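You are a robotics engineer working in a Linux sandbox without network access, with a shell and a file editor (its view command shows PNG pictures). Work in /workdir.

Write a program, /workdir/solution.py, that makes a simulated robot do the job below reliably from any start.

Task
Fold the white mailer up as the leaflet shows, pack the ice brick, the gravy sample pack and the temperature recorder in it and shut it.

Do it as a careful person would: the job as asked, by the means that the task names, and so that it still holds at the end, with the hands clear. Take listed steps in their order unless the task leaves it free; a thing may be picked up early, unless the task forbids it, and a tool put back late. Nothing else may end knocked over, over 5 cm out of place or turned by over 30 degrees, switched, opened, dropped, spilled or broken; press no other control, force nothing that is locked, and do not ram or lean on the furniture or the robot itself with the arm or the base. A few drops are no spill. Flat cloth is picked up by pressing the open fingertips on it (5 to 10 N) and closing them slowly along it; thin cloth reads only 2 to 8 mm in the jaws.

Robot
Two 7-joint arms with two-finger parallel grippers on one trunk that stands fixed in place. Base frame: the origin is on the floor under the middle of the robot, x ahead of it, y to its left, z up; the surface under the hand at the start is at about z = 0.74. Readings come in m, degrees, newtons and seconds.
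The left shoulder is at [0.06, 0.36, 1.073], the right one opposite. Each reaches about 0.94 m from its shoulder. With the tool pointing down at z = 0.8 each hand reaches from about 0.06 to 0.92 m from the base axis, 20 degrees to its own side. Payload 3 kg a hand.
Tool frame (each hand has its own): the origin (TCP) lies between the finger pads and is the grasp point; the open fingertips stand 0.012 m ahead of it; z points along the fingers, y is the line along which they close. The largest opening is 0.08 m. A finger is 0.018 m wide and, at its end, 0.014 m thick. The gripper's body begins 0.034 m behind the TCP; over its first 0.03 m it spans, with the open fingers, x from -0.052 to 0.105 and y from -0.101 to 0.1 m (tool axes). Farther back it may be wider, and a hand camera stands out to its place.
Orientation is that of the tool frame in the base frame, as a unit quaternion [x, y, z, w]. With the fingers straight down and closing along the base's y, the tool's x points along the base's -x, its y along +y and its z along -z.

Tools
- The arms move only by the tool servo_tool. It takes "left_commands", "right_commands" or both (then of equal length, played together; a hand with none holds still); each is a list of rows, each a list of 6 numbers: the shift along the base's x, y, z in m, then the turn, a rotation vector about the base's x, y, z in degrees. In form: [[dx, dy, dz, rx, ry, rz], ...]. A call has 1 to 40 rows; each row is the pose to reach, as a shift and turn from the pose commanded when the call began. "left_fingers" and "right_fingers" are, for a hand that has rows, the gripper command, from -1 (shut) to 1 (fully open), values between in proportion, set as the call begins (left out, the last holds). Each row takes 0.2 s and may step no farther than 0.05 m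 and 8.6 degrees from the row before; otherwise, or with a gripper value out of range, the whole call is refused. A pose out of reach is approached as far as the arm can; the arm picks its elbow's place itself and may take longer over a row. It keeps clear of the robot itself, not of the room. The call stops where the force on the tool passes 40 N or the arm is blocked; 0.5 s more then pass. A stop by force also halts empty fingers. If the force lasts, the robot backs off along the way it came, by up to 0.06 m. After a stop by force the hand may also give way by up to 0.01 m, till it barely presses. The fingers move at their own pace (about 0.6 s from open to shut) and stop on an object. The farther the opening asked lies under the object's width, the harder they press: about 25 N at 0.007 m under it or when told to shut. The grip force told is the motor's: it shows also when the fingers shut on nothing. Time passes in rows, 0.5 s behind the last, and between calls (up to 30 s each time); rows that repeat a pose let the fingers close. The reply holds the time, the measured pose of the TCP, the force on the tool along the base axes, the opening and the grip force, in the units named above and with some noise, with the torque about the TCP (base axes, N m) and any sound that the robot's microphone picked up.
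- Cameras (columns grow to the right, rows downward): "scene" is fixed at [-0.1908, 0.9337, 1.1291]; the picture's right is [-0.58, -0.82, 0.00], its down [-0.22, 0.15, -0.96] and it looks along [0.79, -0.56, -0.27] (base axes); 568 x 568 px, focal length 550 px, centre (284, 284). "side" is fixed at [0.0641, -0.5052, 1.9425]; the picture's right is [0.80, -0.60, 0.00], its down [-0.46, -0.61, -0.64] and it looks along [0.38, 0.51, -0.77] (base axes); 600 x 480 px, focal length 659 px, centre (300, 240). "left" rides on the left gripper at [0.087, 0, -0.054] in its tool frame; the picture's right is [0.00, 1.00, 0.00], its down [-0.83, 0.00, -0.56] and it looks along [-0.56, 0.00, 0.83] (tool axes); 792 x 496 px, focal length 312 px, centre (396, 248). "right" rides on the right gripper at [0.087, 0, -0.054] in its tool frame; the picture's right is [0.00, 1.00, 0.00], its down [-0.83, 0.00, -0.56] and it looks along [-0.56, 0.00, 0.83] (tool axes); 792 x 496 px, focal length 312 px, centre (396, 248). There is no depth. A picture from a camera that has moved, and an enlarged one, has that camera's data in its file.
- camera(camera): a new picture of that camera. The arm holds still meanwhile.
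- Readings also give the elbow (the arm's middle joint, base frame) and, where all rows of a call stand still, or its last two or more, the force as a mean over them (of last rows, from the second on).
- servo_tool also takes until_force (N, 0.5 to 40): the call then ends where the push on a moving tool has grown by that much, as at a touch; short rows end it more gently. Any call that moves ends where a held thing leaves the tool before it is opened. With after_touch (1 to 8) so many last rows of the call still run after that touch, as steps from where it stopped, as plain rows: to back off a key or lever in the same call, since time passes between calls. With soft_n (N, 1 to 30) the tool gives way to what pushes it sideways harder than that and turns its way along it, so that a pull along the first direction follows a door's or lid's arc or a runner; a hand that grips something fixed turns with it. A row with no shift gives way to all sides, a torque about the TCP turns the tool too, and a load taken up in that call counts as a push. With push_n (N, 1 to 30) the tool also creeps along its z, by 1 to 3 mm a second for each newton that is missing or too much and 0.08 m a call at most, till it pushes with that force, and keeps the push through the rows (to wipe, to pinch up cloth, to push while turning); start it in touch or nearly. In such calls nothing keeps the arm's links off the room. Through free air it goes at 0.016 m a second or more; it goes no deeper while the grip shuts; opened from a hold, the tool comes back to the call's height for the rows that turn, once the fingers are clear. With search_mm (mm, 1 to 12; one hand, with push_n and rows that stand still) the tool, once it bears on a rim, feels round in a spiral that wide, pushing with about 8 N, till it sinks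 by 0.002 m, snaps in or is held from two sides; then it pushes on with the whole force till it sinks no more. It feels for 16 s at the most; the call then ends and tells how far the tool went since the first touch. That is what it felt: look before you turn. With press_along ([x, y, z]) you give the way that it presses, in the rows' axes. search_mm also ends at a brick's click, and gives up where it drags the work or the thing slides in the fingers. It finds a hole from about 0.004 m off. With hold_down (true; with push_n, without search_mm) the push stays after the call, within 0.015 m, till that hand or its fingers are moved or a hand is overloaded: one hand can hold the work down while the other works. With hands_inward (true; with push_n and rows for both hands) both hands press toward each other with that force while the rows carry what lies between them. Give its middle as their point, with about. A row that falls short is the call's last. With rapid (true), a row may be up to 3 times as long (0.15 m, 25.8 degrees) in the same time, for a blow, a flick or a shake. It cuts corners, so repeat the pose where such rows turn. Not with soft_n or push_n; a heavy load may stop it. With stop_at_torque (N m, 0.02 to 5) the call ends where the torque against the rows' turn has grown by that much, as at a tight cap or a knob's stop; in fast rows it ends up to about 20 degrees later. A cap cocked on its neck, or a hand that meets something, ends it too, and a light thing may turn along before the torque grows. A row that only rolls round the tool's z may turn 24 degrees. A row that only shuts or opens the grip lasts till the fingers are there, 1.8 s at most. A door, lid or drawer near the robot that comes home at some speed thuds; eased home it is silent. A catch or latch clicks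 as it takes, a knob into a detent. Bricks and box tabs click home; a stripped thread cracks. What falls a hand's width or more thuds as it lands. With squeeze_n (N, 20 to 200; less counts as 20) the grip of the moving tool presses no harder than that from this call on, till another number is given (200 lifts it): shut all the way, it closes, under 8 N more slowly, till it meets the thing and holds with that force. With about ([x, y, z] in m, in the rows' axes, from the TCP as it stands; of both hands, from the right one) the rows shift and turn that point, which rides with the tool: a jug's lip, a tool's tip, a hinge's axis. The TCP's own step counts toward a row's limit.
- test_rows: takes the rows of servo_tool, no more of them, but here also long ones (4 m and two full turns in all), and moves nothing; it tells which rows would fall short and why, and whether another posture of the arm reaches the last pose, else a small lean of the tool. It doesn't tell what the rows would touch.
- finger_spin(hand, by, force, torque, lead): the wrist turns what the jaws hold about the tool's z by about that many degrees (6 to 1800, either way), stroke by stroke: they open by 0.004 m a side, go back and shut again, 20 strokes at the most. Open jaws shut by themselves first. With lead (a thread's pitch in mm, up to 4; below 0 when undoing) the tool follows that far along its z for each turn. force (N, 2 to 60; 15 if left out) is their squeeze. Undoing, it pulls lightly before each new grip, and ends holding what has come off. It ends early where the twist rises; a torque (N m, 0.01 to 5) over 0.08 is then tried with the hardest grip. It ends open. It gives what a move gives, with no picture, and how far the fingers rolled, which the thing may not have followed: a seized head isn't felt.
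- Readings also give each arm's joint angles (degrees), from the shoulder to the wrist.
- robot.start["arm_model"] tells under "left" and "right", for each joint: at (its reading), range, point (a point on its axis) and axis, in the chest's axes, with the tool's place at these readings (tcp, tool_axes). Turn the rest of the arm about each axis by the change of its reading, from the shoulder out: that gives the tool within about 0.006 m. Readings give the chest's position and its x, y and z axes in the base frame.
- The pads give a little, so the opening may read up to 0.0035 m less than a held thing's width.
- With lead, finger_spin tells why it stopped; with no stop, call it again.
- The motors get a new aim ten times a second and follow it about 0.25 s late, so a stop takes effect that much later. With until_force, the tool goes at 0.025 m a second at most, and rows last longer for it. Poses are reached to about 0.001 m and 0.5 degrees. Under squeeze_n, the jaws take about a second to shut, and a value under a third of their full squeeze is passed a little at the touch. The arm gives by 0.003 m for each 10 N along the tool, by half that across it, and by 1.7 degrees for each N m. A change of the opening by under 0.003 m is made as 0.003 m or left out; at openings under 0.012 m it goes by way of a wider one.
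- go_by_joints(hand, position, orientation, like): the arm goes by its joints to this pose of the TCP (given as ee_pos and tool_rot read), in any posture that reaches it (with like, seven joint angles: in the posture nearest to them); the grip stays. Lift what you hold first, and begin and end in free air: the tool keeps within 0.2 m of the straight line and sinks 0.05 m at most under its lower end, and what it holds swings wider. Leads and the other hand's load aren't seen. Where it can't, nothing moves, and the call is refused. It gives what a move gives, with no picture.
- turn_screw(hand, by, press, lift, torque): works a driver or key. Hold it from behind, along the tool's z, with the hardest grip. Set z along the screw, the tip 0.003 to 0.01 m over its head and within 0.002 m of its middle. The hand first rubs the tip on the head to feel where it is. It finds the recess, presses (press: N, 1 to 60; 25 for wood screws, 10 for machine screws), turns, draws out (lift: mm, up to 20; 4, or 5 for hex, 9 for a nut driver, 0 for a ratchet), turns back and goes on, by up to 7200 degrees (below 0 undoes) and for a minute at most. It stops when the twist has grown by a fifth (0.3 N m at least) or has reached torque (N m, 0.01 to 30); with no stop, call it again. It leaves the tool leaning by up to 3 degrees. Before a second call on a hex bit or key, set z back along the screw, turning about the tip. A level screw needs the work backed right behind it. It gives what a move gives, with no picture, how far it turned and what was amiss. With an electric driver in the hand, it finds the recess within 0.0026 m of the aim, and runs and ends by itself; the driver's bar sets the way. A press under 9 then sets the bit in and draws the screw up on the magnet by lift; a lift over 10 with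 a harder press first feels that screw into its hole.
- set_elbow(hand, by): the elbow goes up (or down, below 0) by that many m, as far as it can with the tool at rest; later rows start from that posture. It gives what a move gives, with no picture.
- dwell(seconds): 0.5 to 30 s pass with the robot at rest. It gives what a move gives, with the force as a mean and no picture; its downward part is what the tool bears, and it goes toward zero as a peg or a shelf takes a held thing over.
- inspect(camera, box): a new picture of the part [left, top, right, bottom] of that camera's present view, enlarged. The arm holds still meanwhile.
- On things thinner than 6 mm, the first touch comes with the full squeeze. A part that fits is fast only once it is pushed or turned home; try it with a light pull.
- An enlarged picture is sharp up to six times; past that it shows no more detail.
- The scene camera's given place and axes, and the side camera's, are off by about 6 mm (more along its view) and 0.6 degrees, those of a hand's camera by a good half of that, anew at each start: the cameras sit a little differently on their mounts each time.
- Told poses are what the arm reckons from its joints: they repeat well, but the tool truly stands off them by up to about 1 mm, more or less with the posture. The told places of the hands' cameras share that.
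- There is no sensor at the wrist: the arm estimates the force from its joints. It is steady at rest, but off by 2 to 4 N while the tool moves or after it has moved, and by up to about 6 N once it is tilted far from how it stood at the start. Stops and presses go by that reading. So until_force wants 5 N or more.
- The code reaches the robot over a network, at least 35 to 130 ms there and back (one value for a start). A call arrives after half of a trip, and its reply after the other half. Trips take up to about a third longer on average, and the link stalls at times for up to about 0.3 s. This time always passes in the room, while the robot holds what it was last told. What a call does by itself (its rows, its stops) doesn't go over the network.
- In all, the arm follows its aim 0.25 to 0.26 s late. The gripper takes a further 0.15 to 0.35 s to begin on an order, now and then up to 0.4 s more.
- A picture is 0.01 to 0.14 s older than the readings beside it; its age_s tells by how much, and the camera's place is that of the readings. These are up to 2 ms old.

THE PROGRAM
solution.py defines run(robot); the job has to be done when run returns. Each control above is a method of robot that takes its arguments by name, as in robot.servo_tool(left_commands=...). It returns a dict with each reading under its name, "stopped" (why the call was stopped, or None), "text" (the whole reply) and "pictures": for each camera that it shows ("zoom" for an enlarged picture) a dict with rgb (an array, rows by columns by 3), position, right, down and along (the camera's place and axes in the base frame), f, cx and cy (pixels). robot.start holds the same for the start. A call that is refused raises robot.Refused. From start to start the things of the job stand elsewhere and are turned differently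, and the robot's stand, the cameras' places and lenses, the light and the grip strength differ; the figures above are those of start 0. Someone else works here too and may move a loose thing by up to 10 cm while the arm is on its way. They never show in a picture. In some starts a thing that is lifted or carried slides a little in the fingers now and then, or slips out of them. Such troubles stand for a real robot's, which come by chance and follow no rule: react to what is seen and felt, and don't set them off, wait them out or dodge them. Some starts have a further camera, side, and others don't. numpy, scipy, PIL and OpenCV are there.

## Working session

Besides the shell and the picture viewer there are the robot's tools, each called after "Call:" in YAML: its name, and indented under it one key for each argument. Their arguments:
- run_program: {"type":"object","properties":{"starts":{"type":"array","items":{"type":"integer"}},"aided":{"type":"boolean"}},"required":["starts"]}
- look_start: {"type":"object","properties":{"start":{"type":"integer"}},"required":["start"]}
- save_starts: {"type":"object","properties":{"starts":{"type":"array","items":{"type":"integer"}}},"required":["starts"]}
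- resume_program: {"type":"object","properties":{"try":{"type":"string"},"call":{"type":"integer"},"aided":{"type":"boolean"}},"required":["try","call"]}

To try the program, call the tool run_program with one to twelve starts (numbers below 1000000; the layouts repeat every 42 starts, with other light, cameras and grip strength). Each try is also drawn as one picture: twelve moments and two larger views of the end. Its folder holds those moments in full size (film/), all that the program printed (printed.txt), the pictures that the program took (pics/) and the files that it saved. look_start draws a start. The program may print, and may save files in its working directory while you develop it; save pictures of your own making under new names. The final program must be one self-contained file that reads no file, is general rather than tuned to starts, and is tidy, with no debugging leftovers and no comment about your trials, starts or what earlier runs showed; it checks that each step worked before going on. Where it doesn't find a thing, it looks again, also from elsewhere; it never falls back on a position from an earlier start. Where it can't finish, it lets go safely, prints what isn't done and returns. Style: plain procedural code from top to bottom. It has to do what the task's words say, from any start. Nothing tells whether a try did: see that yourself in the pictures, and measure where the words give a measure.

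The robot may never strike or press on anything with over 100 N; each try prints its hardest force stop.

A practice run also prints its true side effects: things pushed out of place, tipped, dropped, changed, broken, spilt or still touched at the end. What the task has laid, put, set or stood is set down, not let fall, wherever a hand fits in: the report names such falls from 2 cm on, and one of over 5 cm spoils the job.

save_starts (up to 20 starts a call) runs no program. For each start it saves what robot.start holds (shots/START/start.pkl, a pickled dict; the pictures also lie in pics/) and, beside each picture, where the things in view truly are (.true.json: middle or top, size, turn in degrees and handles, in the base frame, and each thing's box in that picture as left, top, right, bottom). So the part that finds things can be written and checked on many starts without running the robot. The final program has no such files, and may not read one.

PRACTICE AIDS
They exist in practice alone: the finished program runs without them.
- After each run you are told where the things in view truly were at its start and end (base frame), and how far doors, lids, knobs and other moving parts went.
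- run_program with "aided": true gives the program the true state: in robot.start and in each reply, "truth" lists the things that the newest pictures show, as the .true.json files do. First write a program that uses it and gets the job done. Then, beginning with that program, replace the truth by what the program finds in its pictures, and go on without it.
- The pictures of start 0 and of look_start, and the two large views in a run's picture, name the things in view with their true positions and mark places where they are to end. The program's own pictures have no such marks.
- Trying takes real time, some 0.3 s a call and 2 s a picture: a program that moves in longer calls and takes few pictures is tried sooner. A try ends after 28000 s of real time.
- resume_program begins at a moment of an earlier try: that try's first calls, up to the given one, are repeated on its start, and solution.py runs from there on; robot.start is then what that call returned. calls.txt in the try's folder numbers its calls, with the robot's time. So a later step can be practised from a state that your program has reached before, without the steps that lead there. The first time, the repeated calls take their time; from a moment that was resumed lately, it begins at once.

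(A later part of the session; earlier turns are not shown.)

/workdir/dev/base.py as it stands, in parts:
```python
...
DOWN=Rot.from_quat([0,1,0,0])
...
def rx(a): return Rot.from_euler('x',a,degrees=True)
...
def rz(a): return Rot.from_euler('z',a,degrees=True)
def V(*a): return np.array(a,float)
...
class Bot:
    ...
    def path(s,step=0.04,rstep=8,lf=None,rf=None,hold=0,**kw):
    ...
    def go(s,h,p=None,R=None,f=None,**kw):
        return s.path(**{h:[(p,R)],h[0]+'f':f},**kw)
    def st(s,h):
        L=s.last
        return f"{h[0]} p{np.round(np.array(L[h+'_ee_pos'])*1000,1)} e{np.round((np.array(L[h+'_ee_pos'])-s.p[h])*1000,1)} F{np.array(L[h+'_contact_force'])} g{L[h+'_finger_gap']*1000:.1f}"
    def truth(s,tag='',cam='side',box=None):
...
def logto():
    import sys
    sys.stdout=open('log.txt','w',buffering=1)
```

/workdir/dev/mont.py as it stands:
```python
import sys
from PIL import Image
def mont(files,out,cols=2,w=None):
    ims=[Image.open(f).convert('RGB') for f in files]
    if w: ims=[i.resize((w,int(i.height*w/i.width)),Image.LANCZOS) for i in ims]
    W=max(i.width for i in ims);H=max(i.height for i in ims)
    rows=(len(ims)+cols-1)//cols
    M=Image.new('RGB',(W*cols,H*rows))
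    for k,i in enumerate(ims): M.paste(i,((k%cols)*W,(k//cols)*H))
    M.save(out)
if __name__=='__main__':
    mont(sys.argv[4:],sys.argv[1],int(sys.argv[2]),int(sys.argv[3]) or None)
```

Call:
run_program:
  starts: [13]
  aided: true

```text
start 13: the program ran to its end; ended at 57 s after 41 calls; force stops 0; side effects: sample box is still touched; picture: runs/013_start13/film.png
truly, at the start (base frame, m): white mailer middle [0.509, 0.205, 0.741], turned -91.0 degrees; ice brick middle [0.441, -0.219, 0.748], turned 154.0 degrees; white mailer inside top [0.513, 0.205, 0.743], turned -91.0 degrees; gravy sample pack middle [0.604, -0.243, 0.748], turned 106.0 degrees; temperature recorder middle [0.697, -0.028, 0.748], turned -155.0 degrees; white mailer left back ear middle [0.604, 0.324, 0.741], turned to 0.0 degrees (shut 90.0, open 0.0); white mailer left outer wall middle [0.512, 0.338, 0.741], turned to -0.0 degrees (shut 90.0, open 0.0); white mailer left wall top middle [0.512, 0.376, 0.741], turned to 0.0 degrees (shut 90.0, open 0.0); white mailer left lid wing middle [0.697, 0.314, 0.741], turned to 0.0 degrees (shut 90.0, open 0.0); white mailer left inner wall middle [0.513, 0.413, 0.741], turned to 0.0 degrees (shut 90.0, open 0.0); white mailer back wall middle [0.603, 0.203, 0.741], turned to -0.0 degrees (shut 90.0, open 0.0); white mailer lid middle [0.695, 0.201, 0.741], turned to -0.0 degrees (shut 90.0, open 0.0); white mailer right inner wall middle [0.505, -0.003, 0.741], turned to 0.0 degrees (shut 90.0, open 0.0); white mailer left front ear middle [0.419, 0.328, 0.741], turned to -0.0 degrees (shut 90.0, open 0.0); white mailer right wall top middle [0.506, 0.034, 0.741], turned to 0.0 degrees (shut 90.0, open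 0.0); white mailer front wall middle [0.416, 0.207, 0.741], turned to 0.0 degrees (shut 90.0, open 0.0)
truly, at the end (base frame, m): white mailer middle [0.511, 0.206, 0.741], turned -91.0 degrees; ice brick middle [0.441, -0.219, 0.748], turned 154.0 degrees; white mailer inside top [0.515, 0.205, 0.743], turned -91.0 degrees; gravy sample pack middle [0.604, -0.243, 0.748], turned 106.0 degrees; temperature recorder middle [0.697, -0.028, 0.748], turned -155.0 degrees; white mailer back wall middle [0.605, 0.203, 0.741], turned to 0.0 degrees (shut 90.0, open 0.0); white mailer front wall middle [0.418, 0.208, 0.742], turned to 0.0 degrees (shut 90.0, open 0.0); white mailer left front ear middle [0.422, 0.329, 0.742], turned to 0.0 degrees (shut 90.0, open 0.0); white mailer left back ear middle [0.606, 0.324, 0.742], turned to 0.0 degrees (shut 90.0, open 0.0); white mailer right back ear middle [0.6, 0.082, 0.742], turned to 0.0 degrees (shut 90.0, open 0.0); white mailer left outer wall middle [0.515, 0.338, 0.742], turned to 0.0 degrees (shut 90.0, open 0.0); white mailer right outer wall middle [0.508, 0.073, 0.742], turned to 0.0 degrees (shut 90.0, open 0.0); white mailer lid middle [0.697, 0.201, 0.742], turned to -0.0 degrees (shut 90.0, open 0.0); white mailer right front ear middle [0.416, 0.087, 0.742], turned to 0.0 degrees (shut 90.0, open 0.0); white mailer left wall top middle [0.516, 0.376, 0.742], turned to -0.0 degrees (shut 90.0, open 0.0); white mailer right wall top middle [0.507, 0.035, 0.742], turned to -0.0 degrees (shut 90.0, open 0.0)
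truly, parts that move: white mailer left back ear turns from 90 (shut) to 0 (open) degrees: 0 at the start, 0 to 0 on the way, 0 at the end; white mailer left outer wall turns from 90 (shut) to 0 (open) degrees: -0 at the start, -0 to -0 on the way, 0 at the end; white mailer left wall top turns from 90 (shut) to 0 (open) degrees: 0 at the start, 0 to 0 on the way, -0 at the end; white mailer left lid wing turns from 90 (shut) to 0 (open) degrees: 0 at the start, 0 to 0 on the way, 0 at the end; white mailer left inner wall turns from 90 (shut) to 0 (open) degrees: 0 at the start, 0 to 0 on the way, 0 at the end; white mailer back wall turns from 90 (shut) to 0 (open) degrees: -0 at the start, -0 to -0 on the way, 0 at the end; white mailer lid turns from 90 (shut) to 0 (open) degrees: -0 at the start, -0 to -0 on the way, -0 at the end; white mailer right inner wall turns from 90 (shut) to 0 (open) degrees: 0 at the start, 0 to 0 on the way, 0 at the end
```

```bash
cd /workdir; cut -c1-200 runs/013_start13/log.txt
```

```text
r p[521.6 205.7 756.9] e[0.6 0.7 5.4] F[-0.2 -0.5 10.9] g80.0 l p[369.7 244.1 753.2] e[-0.3 -0.9  0.5] F[ 0.4 -0.7  2.2] g0.0 [18.4, 18.3, -1.9, 163.8, -15.4, -2.1, 32.1]
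l p[372.1 244.9 753.4] e[ 0.1 -0.1  0.7] F[ 0.1 -0.8  1.5] g0.0
l p[373.4 244.6 752.8] e[-0.6 -0.4  0.1] F[-1.3 -1.7  1. ] g0.0
l p[374.7 245.3 752.8] e[-1.3  0.3  0.1] F[-4.6  0.1  2. ] g0.0
[start]  M[0.511, 0.205, 0.741] th-1 tilt0
l p[380.9 244.5 776.3] e[ 0.8 -0.5  0.1] F[ 0.2 -1.1  0. ] g0.0
[at 20]  M[0.511, 0.205, 0.741] th-1 tilt0
  text: ['left hand out of reach, approached as far as the arm can: row 5 (row 5: the arm would meet the other arm; short by 0.005 m and 0.0 degrees)']
l p[386.5 244.9 790.1] e[-5.6 -0.1 -6.8] F[-2.  -0.7  0. ] g0.0
[at 40]  M[0.511, 0.205, 0.741] th-1 tilt0
  text: ['left hand out of reach, approached as far as the arm can: row 2 (row 2: the arm would meet the other arm; short by 0.005 m and 0.0 degrees)']
  FAR ['left'] [(array([0.3864, 0.2448, 0.7899]), array([0.4104, 0.245 , 0.8123]), [9.1, 10.1, 7.2, 163.7, -11.7, 6.5, 27.9])]
l p[386.4 244.8 789.9] e[0. 0. 0.] F[-1.9 -0.7  0. ] g0.0
[at 60]  M[0.511, 0.205, 0.741] th-1 tilt0
[tilted]  M[0.511, 0.205, 0.741] th-1 tilt0
[pushed 0]  M[0.511, 0.205, 0.741] th-1 tilt0
l p[386.1 244.9 769.6] e[-0.3  0.1 -0.3] F[-0.5  0.   1.5] g0.0
  text: ['left hand out of reach, approached as far as the arm can: row 1 (row 1: joint 4, 6 at its end (1 is at the shoulder); short by 0.01 m and 0.0 degrees)']
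[released]  M[0.511, 0.205, 0.741] th-1 tilt0
[pushed 0.02]  M[0.511, 0.205, 0.741] th-1 tilt0
l p[416.7 244.  769.9] e[10.3 -0.8  0. ] F[-1.4  0.9  0.9] g0.0
[released]  M[0.511, 0.205, 0.741] th-1 tilt0
[pushed 0.035]  M[0.511, 0.205, 0.741] th-1 tilt0
l p[431.9 244.6 770.3] e[10.5 -0.2  0.4] F[-1.1  0.1  1. ] g0.0
[released]  M[0.511, 0.205, 0.741] th-1 tilt0
[pushed 0.05]  M[0.511, 0.205, 0.741] th-1 tilt0
l p[446.8 244.3 770.1] e[10.4 -0.5  0.2] F[-1.2  0.8  1.9] g0.0
[released]  M[0.511, 0.205, 0.741] th-1 tilt0
[pushed 0.065]  M[0.511, 0.205, 0.741] th-1 tilt0
l p[461.8 244.4 769.8] e[10.4 -0.4 -0.1] F[-1.9  0.1  0.6] g0.0
[released]  M[0.511, 0.205, 0.741] th-1 tilt0
[later]  M[0.511, 0.206, 0.741] th-1 tilt0
```

```bash
cd /workdir
cat dev/base.py > solution.py; cat >> solution.py <<'EOF'
def run(robot):
    logto()
    b=Bot(robot)
    C=V(0.509,0.205,0.74); Q=rz(-1.2)
    def W(x,y,z): return C+Q.apply([x,y,z])
    RL=Q*rz(90)*DOWN
    b.path(right=[(W(0,-0.05,0.12),Q*rz(90)*DOWN)],left=[(W(0,0.256,0.15),RL)],lf=-1,rf=1)
    b.path(right=[(W(0,-0.03,0.022),None)],left=[(W(0,0.256,0.018),None)])
    b.path(right=[(W(0,-0.03,0.010),None)],left=[(W(0,0.256,0.0123),None)],step=0.002)
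    print(b.st('right'),b.st('left'),b.last['left_joint angles'])
    box=[200,240,460,440]
    for k in range(4):
        b.go('left',b.p['left']+V(0,-0.002,0),step=0.001); print(b.st('left'))
    L=0.115
    Hg=b.p['left']+V(0,-L,0)
    def at(a):
        a=np.radians(a); return Hg+L*V(0,np.cos(a),np.sin(a))
    b.path(left=[(at(x),None) for x in np.linspace(0,15,6)]); print(b.st('left'))
    b.truth(f'lift','scene',box)
    # rotate about leading tip corner
    cor=V(0.009,0,0.012)
    c0=b.p['left']+RL.apply(cor)
    way=[]
    for t in np.linspace(0,1,8):
        R=rx(-45*t)*RL
        way.append((c0+V(0,-0.015*t,0.005*t)-R.apply(cor),R))
    b.path(left=way); print(b.st('left'),b.last['left_joint angles'])
    b.truth(f'tilt','scene',box)
    def tip(y,z): return W(0,y,z)-R.apply(cor)
    for y,z in ((0.19,0.035),(0.15,0.035),(0.125,0.04),(0.105,0.045),(0.085,0.045),(0.065,0.04)):
        b.go('left',tip(y,z),step=0.01); print(b.st('left'))
        b.truth(f'push {y}','scene',box)
        if y<0.16:
            b.go('left',tip(0.2,0.03),step=0.02)
            b.truth(f'back','scene',box)
    robot.dwell(seconds=20)
    b.truth(f'later','scene',box)
EOF
```

```text
(no output)
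```

Call:
run_program:
  starts: [13]
  aided: true

```text
start 13: the program ran to its end; ended at 57 s after 35 calls; force stops 0; side effects: sample box is still touched; picture: runs/014_start13/film.png
truly, at the start (base frame, m): white mailer middle [0.509, 0.205, 0.741], turned -91.0 degrees; ice brick middle [0.441, -0.219, 0.748], turned 154.0 degrees; white mailer inside top [0.513, 0.205, 0.743], turned -91.0 degrees; gravy sample pack middle [0.604, -0.243, 0.748], turned 106.0 degrees; temperature recorder middle [0.697, -0.028, 0.748], turned -155.0 degrees; white mailer left back ear middle [0.604, 0.324, 0.741], turned to 0.0 degrees (shut 90.0, open 0.0); white mailer left outer wall middle [0.512, 0.338, 0.741], turned to -0.0 degrees (shut 90.0, open 0.0); white mailer left wall top middle [0.512, 0.376, 0.741], turned to 0.0 degrees (shut 90.0, open 0.0); white mailer left lid wing middle [0.697, 0.314, 0.741], turned to 0.0 degrees (shut 90.0, open 0.0); white mailer left inner wall middle [0.513, 0.413, 0.741], turned to 0.0 degrees (shut 90.0, open 0.0); white mailer back wall middle [0.603, 0.203, 0.741], turned to -0.0 degrees (shut 90.0, open 0.0); white mailer lid middle [0.695, 0.201, 0.741], turned to -0.0 degrees (shut 90.0, open 0.0); white mailer right inner wall middle [0.505, -0.003, 0.741], turned to 0.0 degrees (shut 90.0, open 0.0); white mailer left front ear middle [0.419, 0.328, 0.741], turned to -0.0 degrees (shut 90.0, open 0.0); white mailer right wall top middle [0.506, 0.034, 0.741], turned to 0.0 degrees (shut 90.0, open 0.0); white mailer front wall middle [0.416, 0.207, 0.741], turned to 0.0 degrees (shut 90.0, open 0.0)
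truly, at the end (base frame, m): white mailer middle [0.51, 0.201, 0.741], turned -91.0 degrees; ice brick middle [0.441, -0.219, 0.748], turned 154.0 degrees; white mailer inside top [0.514, 0.201, 0.743], turned -91.0 degrees; gravy sample pack middle [0.604, -0.243, 0.748], turned 106.0 degrees; temperature recorder middle [0.697, -0.028, 0.748], turned -155.0 degrees; white mailer left inner wall middle [0.514, 0.409, 0.742], turned to -0.2 degrees (shut 90.0, open 0.0); white mailer left wall top middle [0.513, 0.372, 0.742], turned to -0.5 degrees (shut 90.0, open 0.0); white mailer left outer wall middle [0.512, 0.334, 0.742], turned to 0.3 degrees (shut 90.0, open 0.0); white mailer front wall middle [0.417, 0.203, 0.742], turned to 0.1 degrees (shut 90.0, open 0.0); white mailer back wall middle [0.604, 0.199, 0.741], turned to 0.0 degrees (shut 90.0, open 0.0); white mailer right outer wall middle [0.508, 0.068, 0.742], turned to 0.1 degrees (shut 90.0, open 0.0); white mailer right front ear middle [0.416, 0.081, 0.742], turned to 0.0 degrees (shut 90.0, open 0.0); white mailer right back ear middle [0.6, 0.078, 0.742], turned to 0.1 degrees (shut 90.0, open 0.0); white mailer left front ear middle [0.42, 0.324, 0.742], turned to 0.0 degrees (shut 90.0, open 0.0); white mailer left back ear middle [0.604, 0.321, 0.742], turned to 0.0 degrees (shut 90.0, open 0.0); white mailer right wall top middle [0.507, 0.03, 0.742], turned to -0.0 degrees (shut 90.0, open 0.0)
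truly, parts that move: white mailer left back ear turns from 90 (shut) to 0 (open) degrees: 0 at the start, 0 to 0 on the way, 0 at the end; white mailer left outer wall turns from 90 (shut) to 0 (open) degrees: -0 at the start, -0 to 5 on the way, 0.3 at the end; white mailer left wall top turns from 90 (shut) to 0 (open) degrees: 0 at the start, -0.5 to 7.4 on the way, -0.5 at the end; white mailer left lid wing turns from 90 (shut) to 0 (open) degrees: 0 at the start, 0 to 0 on the way, 0 at the end; white mailer left inner wall turns from 90 (shut) to 0 (open) degrees: 0 at the start, -0.2 to 7.1 on the way, -0.2 at the end; white mailer back wall turns from 90 (shut) to 0 (open) degrees: -0 at the start, -0 to -0 on the way, 0 at the end; white mailer lid turns from 90 (shut) to 0 (open) degrees: -0 at the start, -0 to -0 on the way, -0 at the end; white mailer right inner wall turns from 90 (shut) to 0 (open) degrees: 0 at the start, 0 to 0 on the way, 0 at the end
```

```bash
cd /workdir; cut -c1-200 runs/014_start13/log.txt; python3 dev/mont.py pics/a.png 4 380 $(ls runs/014_start13/pics/*zoom.png | head -12)
```

```text
r p[508.7 175.2 755. ] e[0.3 0.2 5. ] F[-1.8 -2.   8.7] g79.9 l p[514.7 460.8 752.7] e[ 0.3 -0.1  0.4] F[-0.5  1.4  2.4] g0.0 [-7.4, 27.0, -3.6, 140.8, 8.3, 12.6, 69.8]
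l p[514.  458.8 752.9] e[-0.4 -0.1  0.6] F[0.2 1.5 2. ] g0.0
l p[514.4 456.6 752.2] e[ 0.  -0.3 -0.1] F[-0.3  2.2  1.2] g0.0
l p[514.5 455.  752.5] e[0.1 0.1 0.2] F[-0.2  2.7  0.9] g0.0
l p[514.3 454.8 752.9] e[-0.1  1.9  0.6] F[1.2 7.3 0.6] g0.0
l p[514.1 450.8 782.4] e[-0.3  1.8  0.3] F[-1.1  4.5 -0.6] g0.0
[lift]  M[0.51, 0.205, 0.741] th-1 tilt0 Li=7 Lt=7 Lo=5
l p[514.6 439.3 777.9] e[ 0.2 -0.6  0.7] F[0.1 1.8 0.2] g0.0 [-43.5, 31.8, 21.1, 129.2, 40.9, 49.1, 30.5]
[tilt]  M[0.51, 0.201, 0.741] th-1 tilt0
l p[513.5 409.5 777.3] e[ 0.3 -0.3  0.2] F[0.8 2.5 0.4] g0.0
[push 0.19]  M[0.51, 0.201, 0.741] th-1 tilt0
l p[512.6 369.7 776.9] e[ 0.3 -0.1 -0.2] F[-0.1  2.9  1.1] g0.0
[push 0.15]  M[0.51, 0.201, 0.741] th-1 tilt0
[back]  M[0.51, 0.201, 0.741] th-1 tilt0
l p[511.4 344.5 782.3] e[-0.4 -0.3  0.2] F[1.1 2.8 0.3] g0.0
[push 0.125]  M[0.51, 0.201, 0.741] th-1 tilt0
[back]  M[0.51, 0.201, 0.741] th-1 tilt0
l p[511.7 324.2 787.1] e[ 0.3 -0.6 -0. ] F[-0.7  2.7  0.4] g0.0
[push 0.105]  M[0.51, 0.201, 0.741] th-1 tilt0
[back]  M[0.51, 0.201, 0.741] th-1 tilt0
l p[511.5 304.4 787. ] e[ 0.5 -0.4 -0.1] F[ 0.8  2.3 -0.6] g0.0
[push 0.085]  M[0.51, 0.201, 0.741] th-1 tilt0
[back]  M[0.51, 0.201, 0.741] th-1 tilt0
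l p[510.2 284.  781.7] e[-0.3 -0.8 -0.4] F[0.  2.  0.4] g0.0
[push 0.065]  M[0.51, 0.201, 0.741] th-1 tilt0
[back]  M[0.51, 0.201, 0.741] th-1 tilt0
[later]  M[0.51, 0.201, 0.741] th-1 tilt0
```

View /workdir/pics/a.png

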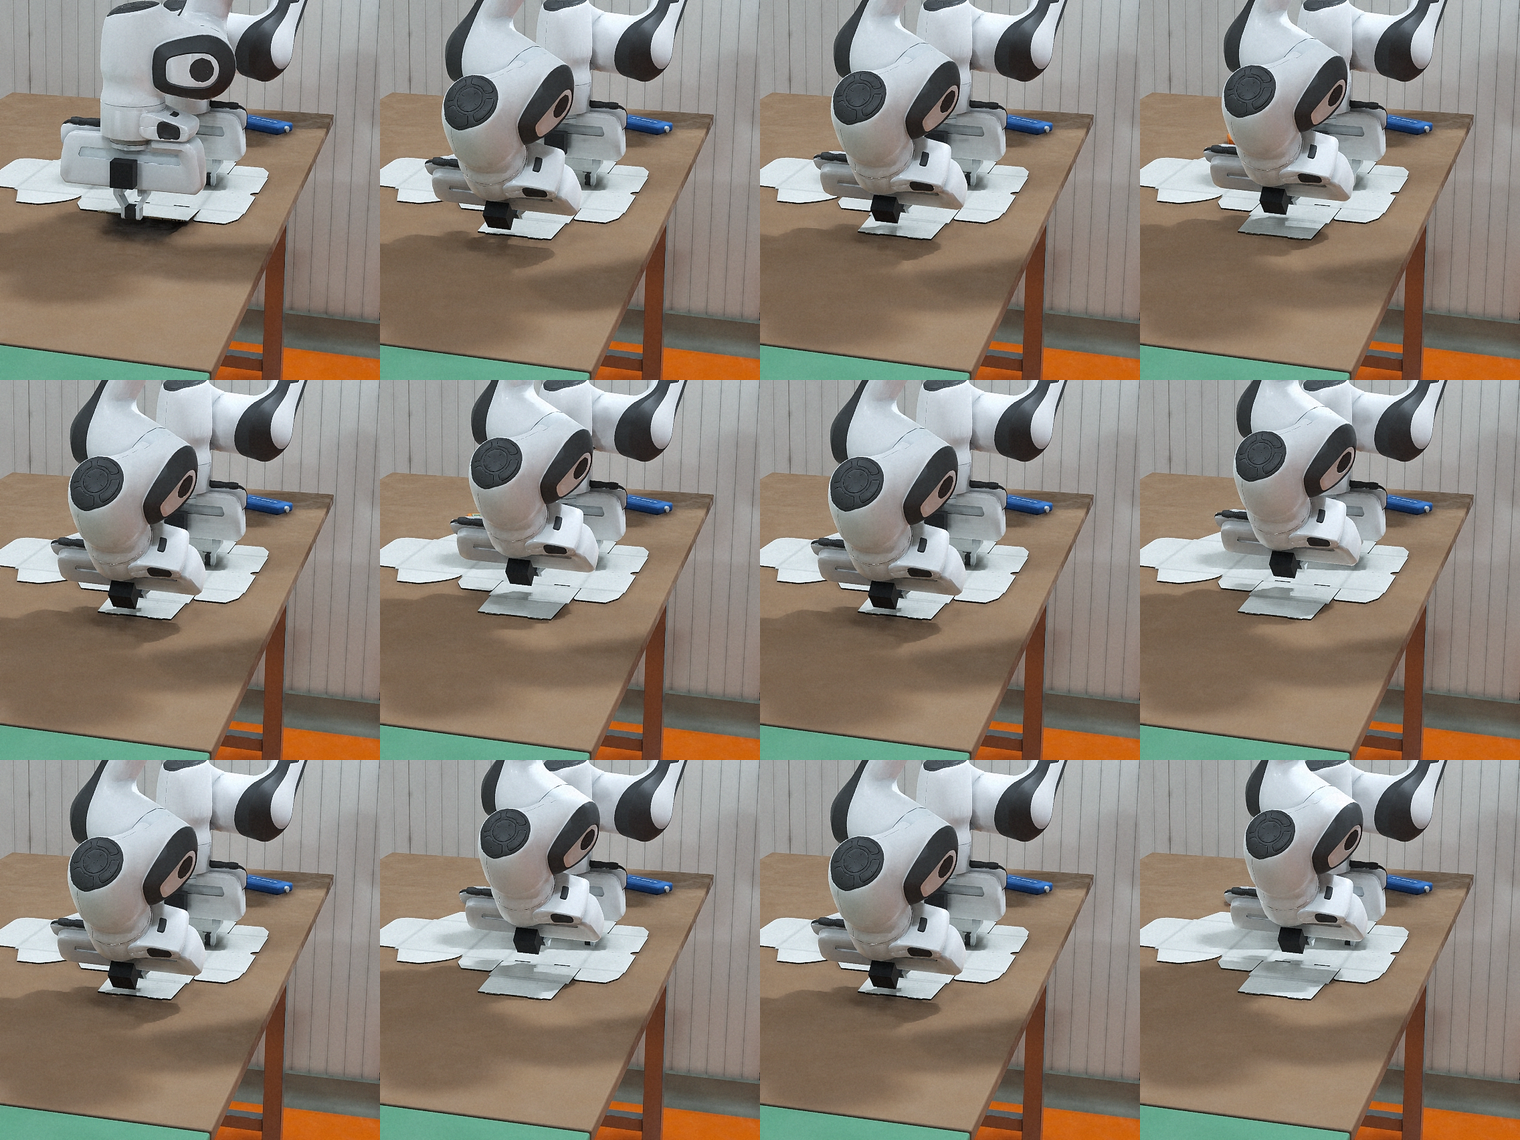

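```bash
cd /workdir
python3 - <<'EOF'
s=open('/workdir/solution.py').read()
i=s.index("    L=0.115")
s=s[:i]+'''    p0=b.p['left'].copy()
    def chain(a):
        a=np.radians(a); k=(0.8,1.9,3.0)
        return V(0,sum(l*np.cos(a*x) for l,x in zip((0.069,0.0065,0.068),k))-0.1435+0.0015*np.sin(3*a),sum(l*np.sin(a*x) for l,x in zip((0.069,0.0065,0.068),k)))
    prev=0
    for a in (7,12,16,20):
        b.path(left=[(p0+chain(x),None) for x in np.linspace(prev,a,6)]); print(b.st('left')); prev=a
        b.truth(f'lift {a}','scene',box)
    b.go('left',b.p['left']+V(0,0.06,0))
    b.truth(f'released','scene',box)
    cor=V(0.009,0,0.012)
    R=rx(-45)*RL
    def tip(y,z): return W(0,y,z)-R.apply(cor)
    b.go('left',tip(0.27,0.04),R)
    b.go('left',tip(0.26,0.016),R,step=0.01)
    for y,z in ((0.22,0.016),(0.15,0.03),(0.125,0.04),(0.105,0.045),(0.085,0.045),(0.065,0.04)):
        b.go('left',tip(y,z),step=0.01); print(b.st('left'))
        b.truth(f'push {y}','scene',box)
        if y<0.16:
            b.go('left',tip(0.22,0.02),step=0.02)
            b.truth(f'back','scene',box)
    robot.dwell(seconds=20)
    b.truth(f'later','scene',box)
'''
open('/workdir/solution.py','w').write(s)
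EOF
```

```text
(no output)
```

Call:
run_program:
  starts: [13]
  aided: true

```text
start 13: the program ran to its end; ended at 67 s after 43 calls; force stops 0; side effects: sample box is still touched; picture: runs/015_start13/film.png
truly, at the start (base frame, m): white mailer middle [0.509, 0.205, 0.741], turned -91.0 degrees; ice brick middle [0.441, -0.219, 0.748], turned 154.0 degrees; white mailer inside top [0.513, 0.205, 0.743], turned -91.0 degrees; gravy sample pack middle [0.604, -0.243, 0.748], turned 106.0 degrees; temperature recorder middle [0.697, -0.028, 0.748], turned -155.0 degrees; white mailer left back ear middle [0.604, 0.324, 0.741], turned to 0.0 degrees (shut 90.0, open 0.0); white mailer left outer wall middle [0.512, 0.338, 0.741], turned to -0.0 degrees (shut 90.0, open 0.0); white mailer left wall top middle [0.512, 0.376, 0.741], turned to 0.0 degrees (shut 90.0, open 0.0); white mailer left lid wing middle [0.697, 0.314, 0.741], turned to 0.0 degrees (shut 90.0, open 0.0); white mailer left inner wall middle [0.513, 0.413, 0.741], turned to 0.0 degrees (shut 90.0, open 0.0); white mailer back wall middle [0.603, 0.203, 0.741], turned to -0.0 degrees (shut 90.0, open 0.0); white mailer lid middle [0.695, 0.201, 0.741], turned to -0.0 degrees (shut 90.0, open 0.0); white mailer right inner wall middle [0.505, -0.003, 0.741], turned to 0.0 degrees (shut 90.0, open 0.0); white mailer left front ear middle [0.419, 0.328, 0.741], turned to -0.0 degrees (shut 90.0, open 0.0); white mailer right wall top middle [0.506, 0.034, 0.741], turned to 0.0 degrees (shut 90.0, open 0.0); white mailer front wall middle [0.416, 0.207, 0.741], turned to 0.0 degrees (shut 90.0, open 0.0)
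truly, at the end (base frame, m): white mailer middle [0.51, 0.205, 0.741], turned -91.0 degrees; ice brick middle [0.441, -0.219, 0.748], turned 154.0 degrees; white mailer inside top [0.514, 0.205, 0.743], turned -91.0 degrees; gravy sample pack middle [0.604, -0.243, 0.748], turned 106.0 degrees; temperature recorder middle [0.697, -0.028, 0.748], turned -155.0 degrees; white mailer left inner wall middle [0.514, 0.413, 0.742], turned to -0.2 degrees (shut 90.0, open 0.0); white mailer left wall top middle [0.513, 0.376, 0.742], turned to -0.3 degrees (shut 90.0, open 0.0); white mailer back wall middle [0.604, 0.203, 0.741], turned to 0.0 degrees (shut 90.0, open 0.0); white mailer front wall middle [0.417, 0.207, 0.742], turned to 0.0 degrees (shut 90.0, open 0.0); white mailer left outer wall middle [0.513, 0.338, 0.742], turned to 0.2 degrees (shut 90.0, open 0.0); white mailer right outer wall middle [0.507, 0.072, 0.741], turned to 0.0 degrees (shut 90.0, open 0.0); white mailer right back ear middle [0.6, 0.082, 0.742], turned to 0.0 degrees (shut 90.0, open 0.0); white mailer right front ear middle [0.415, 0.086, 0.742], turned to 0.0 degrees (shut 90.0, open 0.0); white mailer right wall top middle [0.506, 0.035, 0.742], turned to -0.0 degrees (shut 90.0, open 0.0); white mailer left front ear middle [0.42, 0.329, 0.742], turned to 0.0 degrees (shut 90.0, open 0.0); white mailer left back ear middle [0.604, 0.325, 0.742], turned to 0.0 degrees (shut 90.0, open 0.0)
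truly, parts that move: white mailer left back ear turns from 90 (shut) to 0 (open) degrees: 0 at the start, 0 to 0 on the way, 0 at the end; white mailer left outer wall turns from 90 (shut) to 0 (open) degrees: -0 at the start, -0 to 5.6 on the way, 0.2 at the end; white mailer left wall top turns from 90 (shut) to 0 (open) degrees: 0 at the start, -0.4 to 8.1 on the way, -0.3 at the end; white mailer left lid wing turns from 90 (shut) to 0 (open) degrees: 0 at the start, 0 to 0 on the way, 0 at the end; white mailer left inner wall turns from 90 (shut) to 0 (open) degrees: 0 at the start, -0.2 to 7.7 on the way, -0.2 at the end; white mailer back wall turns from 90 (shut) to 0 (open) degrees: -0 at the start, -0 to -0 on the way, 0 at the end; white mailer lid turns from 90 (shut) to 0 (open) degrees: -0 at the start, -0 to -0 on the way, -0 at the end; white mailer right inner wall turns from 90 (shut) to 0 (open) degrees: 0 at the start, 0 to 0 on the way, 0 at the end
```

```bash
cd /workdir; cut -c1-200 runs/015_start13/log.txt; python3 dev/mont.py pics/a.png 4 330 $(ls runs/015_start13/pics/*zoom.png | tail -14 | head -12)
```

```text
r p[509.1 175.5 755. ] e[0.7 0.5 5. ] F[-1.9 -3.   8.8] g80.0 l p[514.7 460.8 752.7] e[ 0.3 -0.1  0.4] F[-0.8  0.9  2.3] g0.0 [-7.4, 27.0, -3.6, 140.8, 8.3, 12.6, 69.8]
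l p[514.9 459.1 752.7] e[0.5 0.2 0.4] F[-0.8  1.1  2. ] g0.0
l p[514.3 456.5 752.2] e[-0.1 -0.4 -0.1] F[-0.7  1.9  1.1] g0.0
l p[514.4 455.1 752.5] e[0.  0.2 0.2] F[-0.6  2.7  0.7] g0.0
l p[514.6 454.9 752.8] e[0.2 2.  0.5] F[-0.9  6.3  0.8] g0.0
l p[514.3 449.9 785.8] e[-0.1  1.4  0.9] F[-0.2  3.7 -0.7] g0.0
[lift 7]  M[0.51, 0.205, 0.741] th-1 tilt0 Li=8 Lt=8 Lo=6
l p[514.2 439.6 806.4] e[-0.2  0.2  0.1] F[-1.5  1.5 -0.9] g0.0
[lift 12]  M[0.51, 0.205, 0.741] th-1 tilt0
l p[514.4 429.1 821.6] e[0.  0.1 0.2] F[ 0.2  0.3 -0.5] g0.0
[lift 16]  M[0.51, 0.205, 0.741] th-1 tilt0
l p[514.7 415.9 834.2] e[ 0.3 -0.3 -0. ] F[-0.7  1.2  0.3] g0.0
[lift 20]  M[0.51, 0.205, 0.741] th-1 tilt0
[released]  M[0.51, 0.205, 0.742] th-1 tilt0
l p[513.7 439.9 758.8] e[-0.1  0.1  0.7] F[0.9 3.  0.9] g0.0
[push 0.22]  M[0.51, 0.205, 0.741] th-1 tilt0
l p[512.3 369.7 772.4] e[-0.  -0.1  0.3] F[-0.7  3.3 -0.3] g0.0
[push 0.15]  M[0.51, 0.205, 0.741] th-1 tilt0
[back]  M[0.51, 0.205, 0.741] th-1 tilt0
l p[511.9 344.2 782.6] e[ 0.1 -0.6  0.5] F[ 1.1  2.8 -1. ] g0.0
[push 0.125]  M[0.51, 0.205, 0.741] th-1 tilt0
[back]  M[0.51, 0.205, 0.741] th-1 tilt0
l p[511.7 324.2 787.8] e[ 0.3 -0.6  0.7] F[1.4 2.5 0.8] g0.0
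[push 0.105]  M[0.51, 0.205, 0.741] th-1 tilt0
[back]  M[0.51, 0.205, 0.741] th-1 tilt0
l p[510.9 304.9 787.6] e[-0.1  0.1  0.5] F[0.9 3.7 0.9] g0.0
[push 0.085]  M[0.51, 0.205, 0.741] th-1 tilt0
[back]  M[0.51, 0.205, 0.741] th-1 tilt0
l p[510.6 284.2 782. ] e[ 0.1 -0.6 -0.1] F[-0.3  2.2 -0.9] g0.0
[push 0.065]  M[0.51, 0.205, 0.741] th-1 tilt0
[back]  M[0.51, 0.205, 0.741] th-1 tilt0
[later]  M[0.51, 0.205, 0.741] th-1 tilt0
```

View /workdir/pics/a.png

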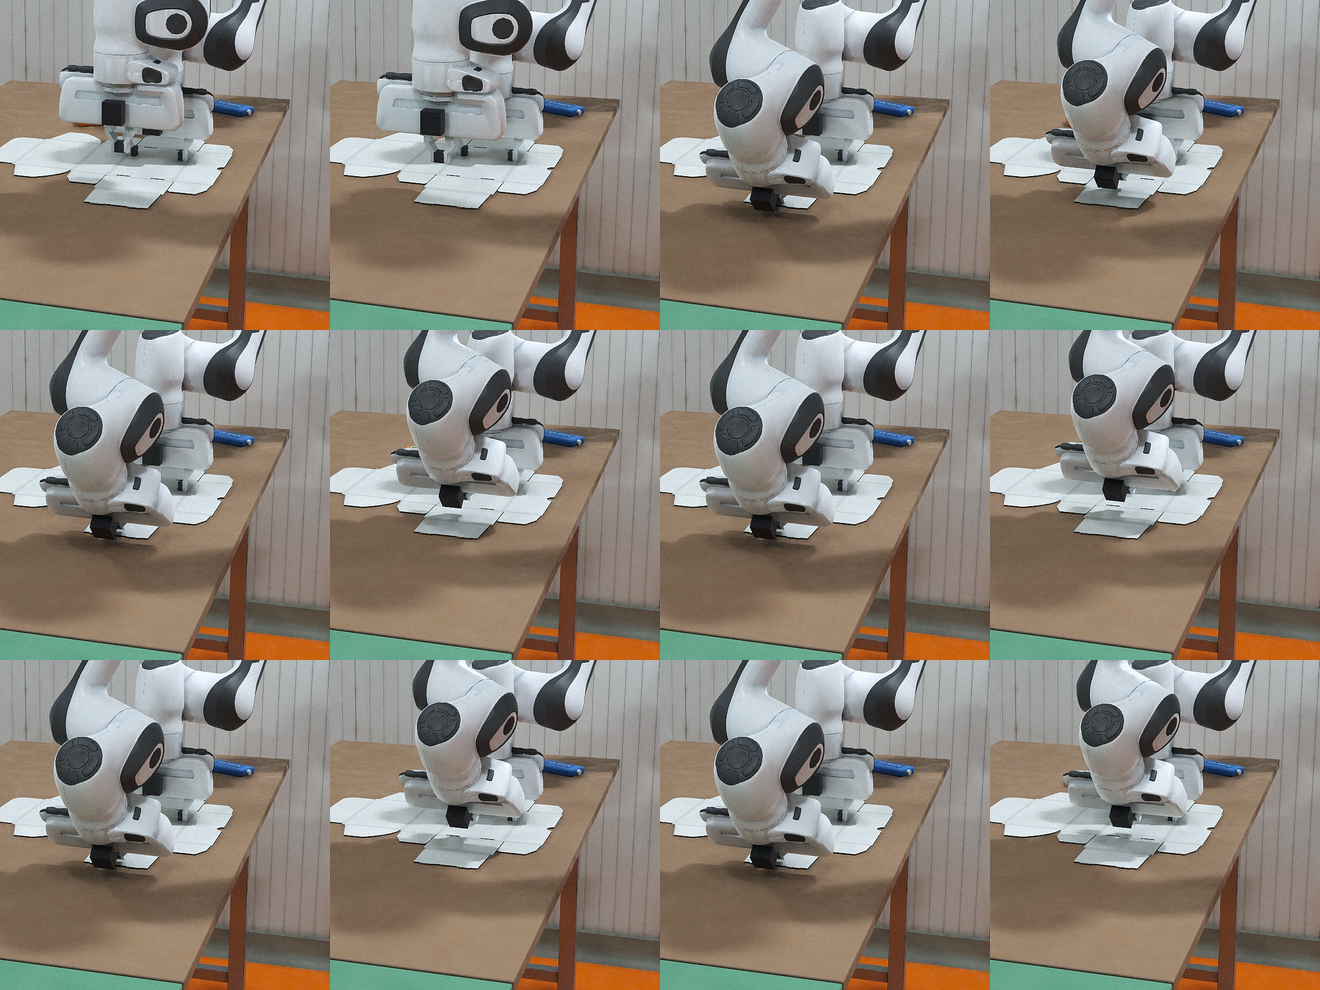

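```bash
cd /workdir
cat dev/base.py > solution.py; cat >> solution.py <<'EOF'
def run(robot):
    logto()
    b=Bot(robot)
    C=V(0.509,0.205,0.74); Q=rz(-1.2)
    def W(x,y,z): return C+Q.apply([x,y,z])
    RL=Q*DOWN
    b.path(right=[(W(0,-0.05,0.12),Q*rz(90)*DOWN)],left=[(W(-0.069,0.228,0.15),RL)],lf=-1,rf=1)
    b.path(right=[(W(0,-0.0,0.022),None)],left=[(W(-0.069,0.228,0.018),None)])
    b.path(right=[(W(0,-0.0,0.008),None)],left=[(W(-0.069,0.228,0.0123),None)],step=0.002)
    print(b.st('right'),b.st('left'),b.last['left_joint angles'])
    box=[200,240,460,440]
    for k in range(4):
        b.go('left',b.p['left']+V(0.002,0,0),step=0.001); print(b.st('left'))
    p0=b.p['left'].copy()
    def arc(a):
        t=np.radians(a); return V(a*0.00012,0.13*(np.cos(t)-1),0.13*np.sin(t))
    prev=0
    for a in (10,20,30,40):
        b.path(left=[(p0+arc(x),None) for x in np.linspace(prev,a,6)]); print(b.st('left')); prev=a
        b.truth(f'lift {a}','scene',box)
    b.go('left',b.p['left']+V(-0.02,0.0,0))
    b.truth(f'released','scene',box)
    cor=V(0.009,0,0.012)
    R=rx(-45)*Q*rz(90)*DOWN
    def tip(y,z): return W(0,y,z)-R.apply(cor)
    b.go('left',W(-0.05,0.3,0.15))
    b.go('left',tip(0.27,0.1),R)
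    b.go('left',tip(0.26,0.02),R,step=0.02)
    for y,z in ((0.22,0.02),(0.15,0.03),(0.125,0.04),(0.105,0.045),(0.085,0.045),(0.07,0.04)):
        b.go('left',tip(y,z),step=0.01); print(b.st('left'))
        b.truth(f'push {y}','scene',box)
        if y<0.16:
            b.go('left',tip(0.22,0.02),step=0.02)
            b.truth(f'back','scene',box)
    robot.dwell(seconds=20)
    b.truth(f'later','scene',box)
EOF
```

```text
(no output)
```

Call:
run_program:
  starts: [13]
  aided: true

```text
start 13: the program ran to its end; ended at 72 s after 44 calls; force stops 0; side effects: sample box is still touched; picture: runs/016_start13/film.png
truly, at the start (base frame, m): white mailer middle [0.509, 0.205, 0.741], turned -91.0 degrees; ice brick middle [0.441, -0.219, 0.748], turned 154.0 degrees; white mailer inside top [0.513, 0.205, 0.743], turned -91.0 degrees; gravy sample pack middle [0.604, -0.243, 0.748], turned 106.0 degrees; temperature recorder middle [0.697, -0.028, 0.748], turned -155.0 degrees; white mailer left back ear middle [0.604, 0.324, 0.741], turned to 0.0 degrees (shut 90.0, open 0.0); white mailer left outer wall middle [0.512, 0.338, 0.741], turned to -0.0 degrees (shut 90.0, open 0.0); white mailer left wall top middle [0.512, 0.376, 0.741], turned to 0.0 degrees (shut 90.0, open 0.0); white mailer left lid wing middle [0.697, 0.314, 0.741], turned to 0.0 degrees (shut 90.0, open 0.0); white mailer left inner wall middle [0.513, 0.413, 0.741], turned to 0.0 degrees (shut 90.0, open 0.0); white mailer back wall middle [0.603, 0.203, 0.741], turned to -0.0 degrees (shut 90.0, open 0.0); white mailer lid middle [0.695, 0.201, 0.741], turned to -0.0 degrees (shut 90.0, open 0.0); white mailer right inner wall middle [0.505, -0.003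, 0.741], turned to 0.0 degrees (shut 90.0, open 0.0); white mailer left front ear middle [0.419, 0.328, 0.741], turned to -0.0 degrees (shut 90.0, open 0.0); white mailer right wall top middle [0.506, 0.034, 0.741], turned to 0.0 degrees (shut 90.0, open 0.0); white mailer front wall middle [0.416, 0.207, 0.741], turned to 0.0 degrees (shut 90.0, open 0.0)
truly, at the end (base frame, m): white mailer middle [0.51, 0.205, 0.741], turned -92.0 degrees; ice brick middle [0.441, -0.219, 0.748], turned 154.0 degrees; white mailer inside top [0.514, 0.205, 0.743], turned -92.0 degrees; gravy sample pack middle [0.604, -0.243, 0.748], turned 106.0 degrees; temperature recorder middle [0.697, -0.028, 0.748], turned -155.0 degrees; white mailer left inner wall middle [0.516, 0.413, 0.742], turned to 0.0 degrees (shut 90.0, open 0.0); white mailer left wall top middle [0.515, 0.376, 0.742], turned to 0.1 degrees (shut 90.0, open 0.0); white mailer front wall middle [0.417, 0.208, 0.742], turned to 0.0 degrees (shut 90.0, open 0.0); white mailer back wall middle [0.604, 0.203, 0.741], turned to 0.0 degrees (shut 90.0, open 0.0); white mailer left outer wall middle [0.514, 0.338, 0.742], turned to 0.1 degrees (shut 90.0, open 0.0); white mailer right outer wall middle [0.507, 0.072, 0.741], turned to 0.0 degrees (shut 90.0, open 0.0); white mailer left front ear middle [0.421, 0.329, 0.742], turned to 0.0 degrees (shut 90.0, open 0.0); white mailer left back ear middle [0.606, 0.324, 0.741], turned to 0.0 degrees (shut 90.0, open 0.0); white mailer right front ear middle [0.415, 0.087, 0.742], turned to 0.0 degrees (shut 90.0, open 0.0); white mailer right back ear middle [0.599, 0.082, 0.741], turned to 0.0 degrees (shut 90.0, open 0.0); white mailer right wall top middle [0.506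, 0.035, 0.742], turned to -0.0 degrees (shut 90.0, open 0.0)
truly, parts that move: white mailer left back ear turns from 90 (shut) to 0 (open) degrees: 0 at the start, 0 to 0 on the way, 0 at the end; white mailer left outer wall turns from 90 (shut) to 0 (open) degrees: -0 at the start, -0 to 0.1 on the way, 0.1 at the end; white mailer left wall top turns from 90 (shut) to 0 (open) degrees: 0 at the start, 0 to 0.1 on the way, 0.1 at the end; white mailer left lid wing turns from 90 (shut) to 0 (open) degrees: 0 at the start, 0 to 0 on the way, 0 at the end; white mailer left inner wall turns from 90 (shut) to 0 (open) degrees: 0 at the start, 0 to 0 on the way, 0 at the end; white mailer back wall turns from 90 (shut) to 0 (open) degrees: -0 at the start, -0 to -0 on the way, 0 at the end; white mailer lid turns from 90 (shut) to 0 (open) degrees: -0 at the start, -0 to -0 on the way, -0 at the end; white mailer right inner wall turns from 90 (shut) to 0 (open) degrees: 0 at the start, 0 to 0 on the way, 0 at the end
```

```bash
cd /workdir; cut -c1-200 runs/016_start13/log.txt
```

```text
r p[509.3 205.7 755.1] e[0.3 0.7 7.1] F[-1.3 -1.2 11. ] g80.0 l p[444.3 434.1 753. ] e[-0.5 -0.3  0.7] F[-0.9  1.2  1.9] g0.0 [-7.2, 21.6, -1.6, 154.1, 9.5, 4.3, -19.3]
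l p[446.8 433.9 752.6] e[ 0.  -0.5  0.3] F[-1.2  1.4  1.1] g0.0
l p[448.9 434.1 752.6] e[ 0.1 -0.3  0.3] F[-1.2  0.9  1.3] g0.0
l p[450.3 434.4 753.1] e[-0.5  0.   0.8] F[-1.1  0.8  0.9] g0.0
l p[452.2 434.  752.1] e[-0.6 -0.4 -0.2] F[-3.1  0.8  1.6] g0.0
l p[454.  432.2 775.3] e[ 0.  -0.2  0.4] F[ 0.3 -0.3 -0.1] g0.0
[lift 10]  M[0.51, 0.205, 0.741] th-2 tilt0
l p[455.1 426.1 797.2] e[-0.1 -0.5  0.4] F[-0.1  1.3 -0.6] g0.0
[lift 20]  M[0.51, 0.205, 0.741] th-2 tilt0
l p[456.2 416.3 817.8] e[-0.2 -0.7  0.5] F[ 0.7  0.9 -0.5] g0.0
[lift 30]  M[0.51, 0.205, 0.741] th-2 tilt0
l p[457.7 403.8 835.7] e[ 0.1 -0.2 -0.2] F[-0.3  1.1  0.1] g0.0
[lift 40]  M[0.51, 0.205, 0.741] th-2 tilt0
[released]  M[0.51, 0.205, 0.741] th-2 tilt0
l p[513.4 439.7 761.9] e[-0.4 -0.1 -0.2] F[0.5 2.1 0.1] g0.0
[push 0.22]  M[0.51, 0.205, 0.741] th-2 tilt0
l p[512.6 369.9 772.4] e[0.3 0.1 0.3] F[ 1.2  2.5 -0.9] g0.0
[push 0.15]  M[0.51, 0.205, 0.741] th-2 tilt0
[back]  M[0.51, 0.205, 0.741] th-2 tilt0
l p[511.7 344.4 782.1] e[-0.1 -0.4 -0. ] F[0.9 2.7 0.7] g0.0
[push 0.125]  M[0.51, 0.205, 0.741] th-2 tilt0
[back]  M[0.51, 0.205, 0.741] th-2 tilt0
l p[511.3 324.6 786.6] e[-0.1 -0.2 -0.5] F[-1.3  2.5  0. ] g0.0
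[push 0.105]  M[0.51, 0.205, 0.741] th-2 tilt0
[back]  M[0.51, 0.205, 0.741] th-2 tilt0
l p[510.7 304.2 786.8] e[-0.3 -0.6 -0.3] F[ 1.1  1.7 -1.3] g0.0
[push 0.085]  M[0.51, 0.205, 0.741] th-2 tilt0
[back]  M[0.51, 0.205, 0.741] th-2 tilt0
l p[511.  289.5 782.4] e[ 0.3 -0.3  0.3] F[ 0.4  1.2 -0.5] g0.0
[push 0.07]  M[0.51, 0.205, 0.741] th-2 tilt0
[back]  M[0.51, 0.205, 0.741] th-2 tilt0
[later]  M[0.51, 0.205, 0.741] th-2 tilt0
```

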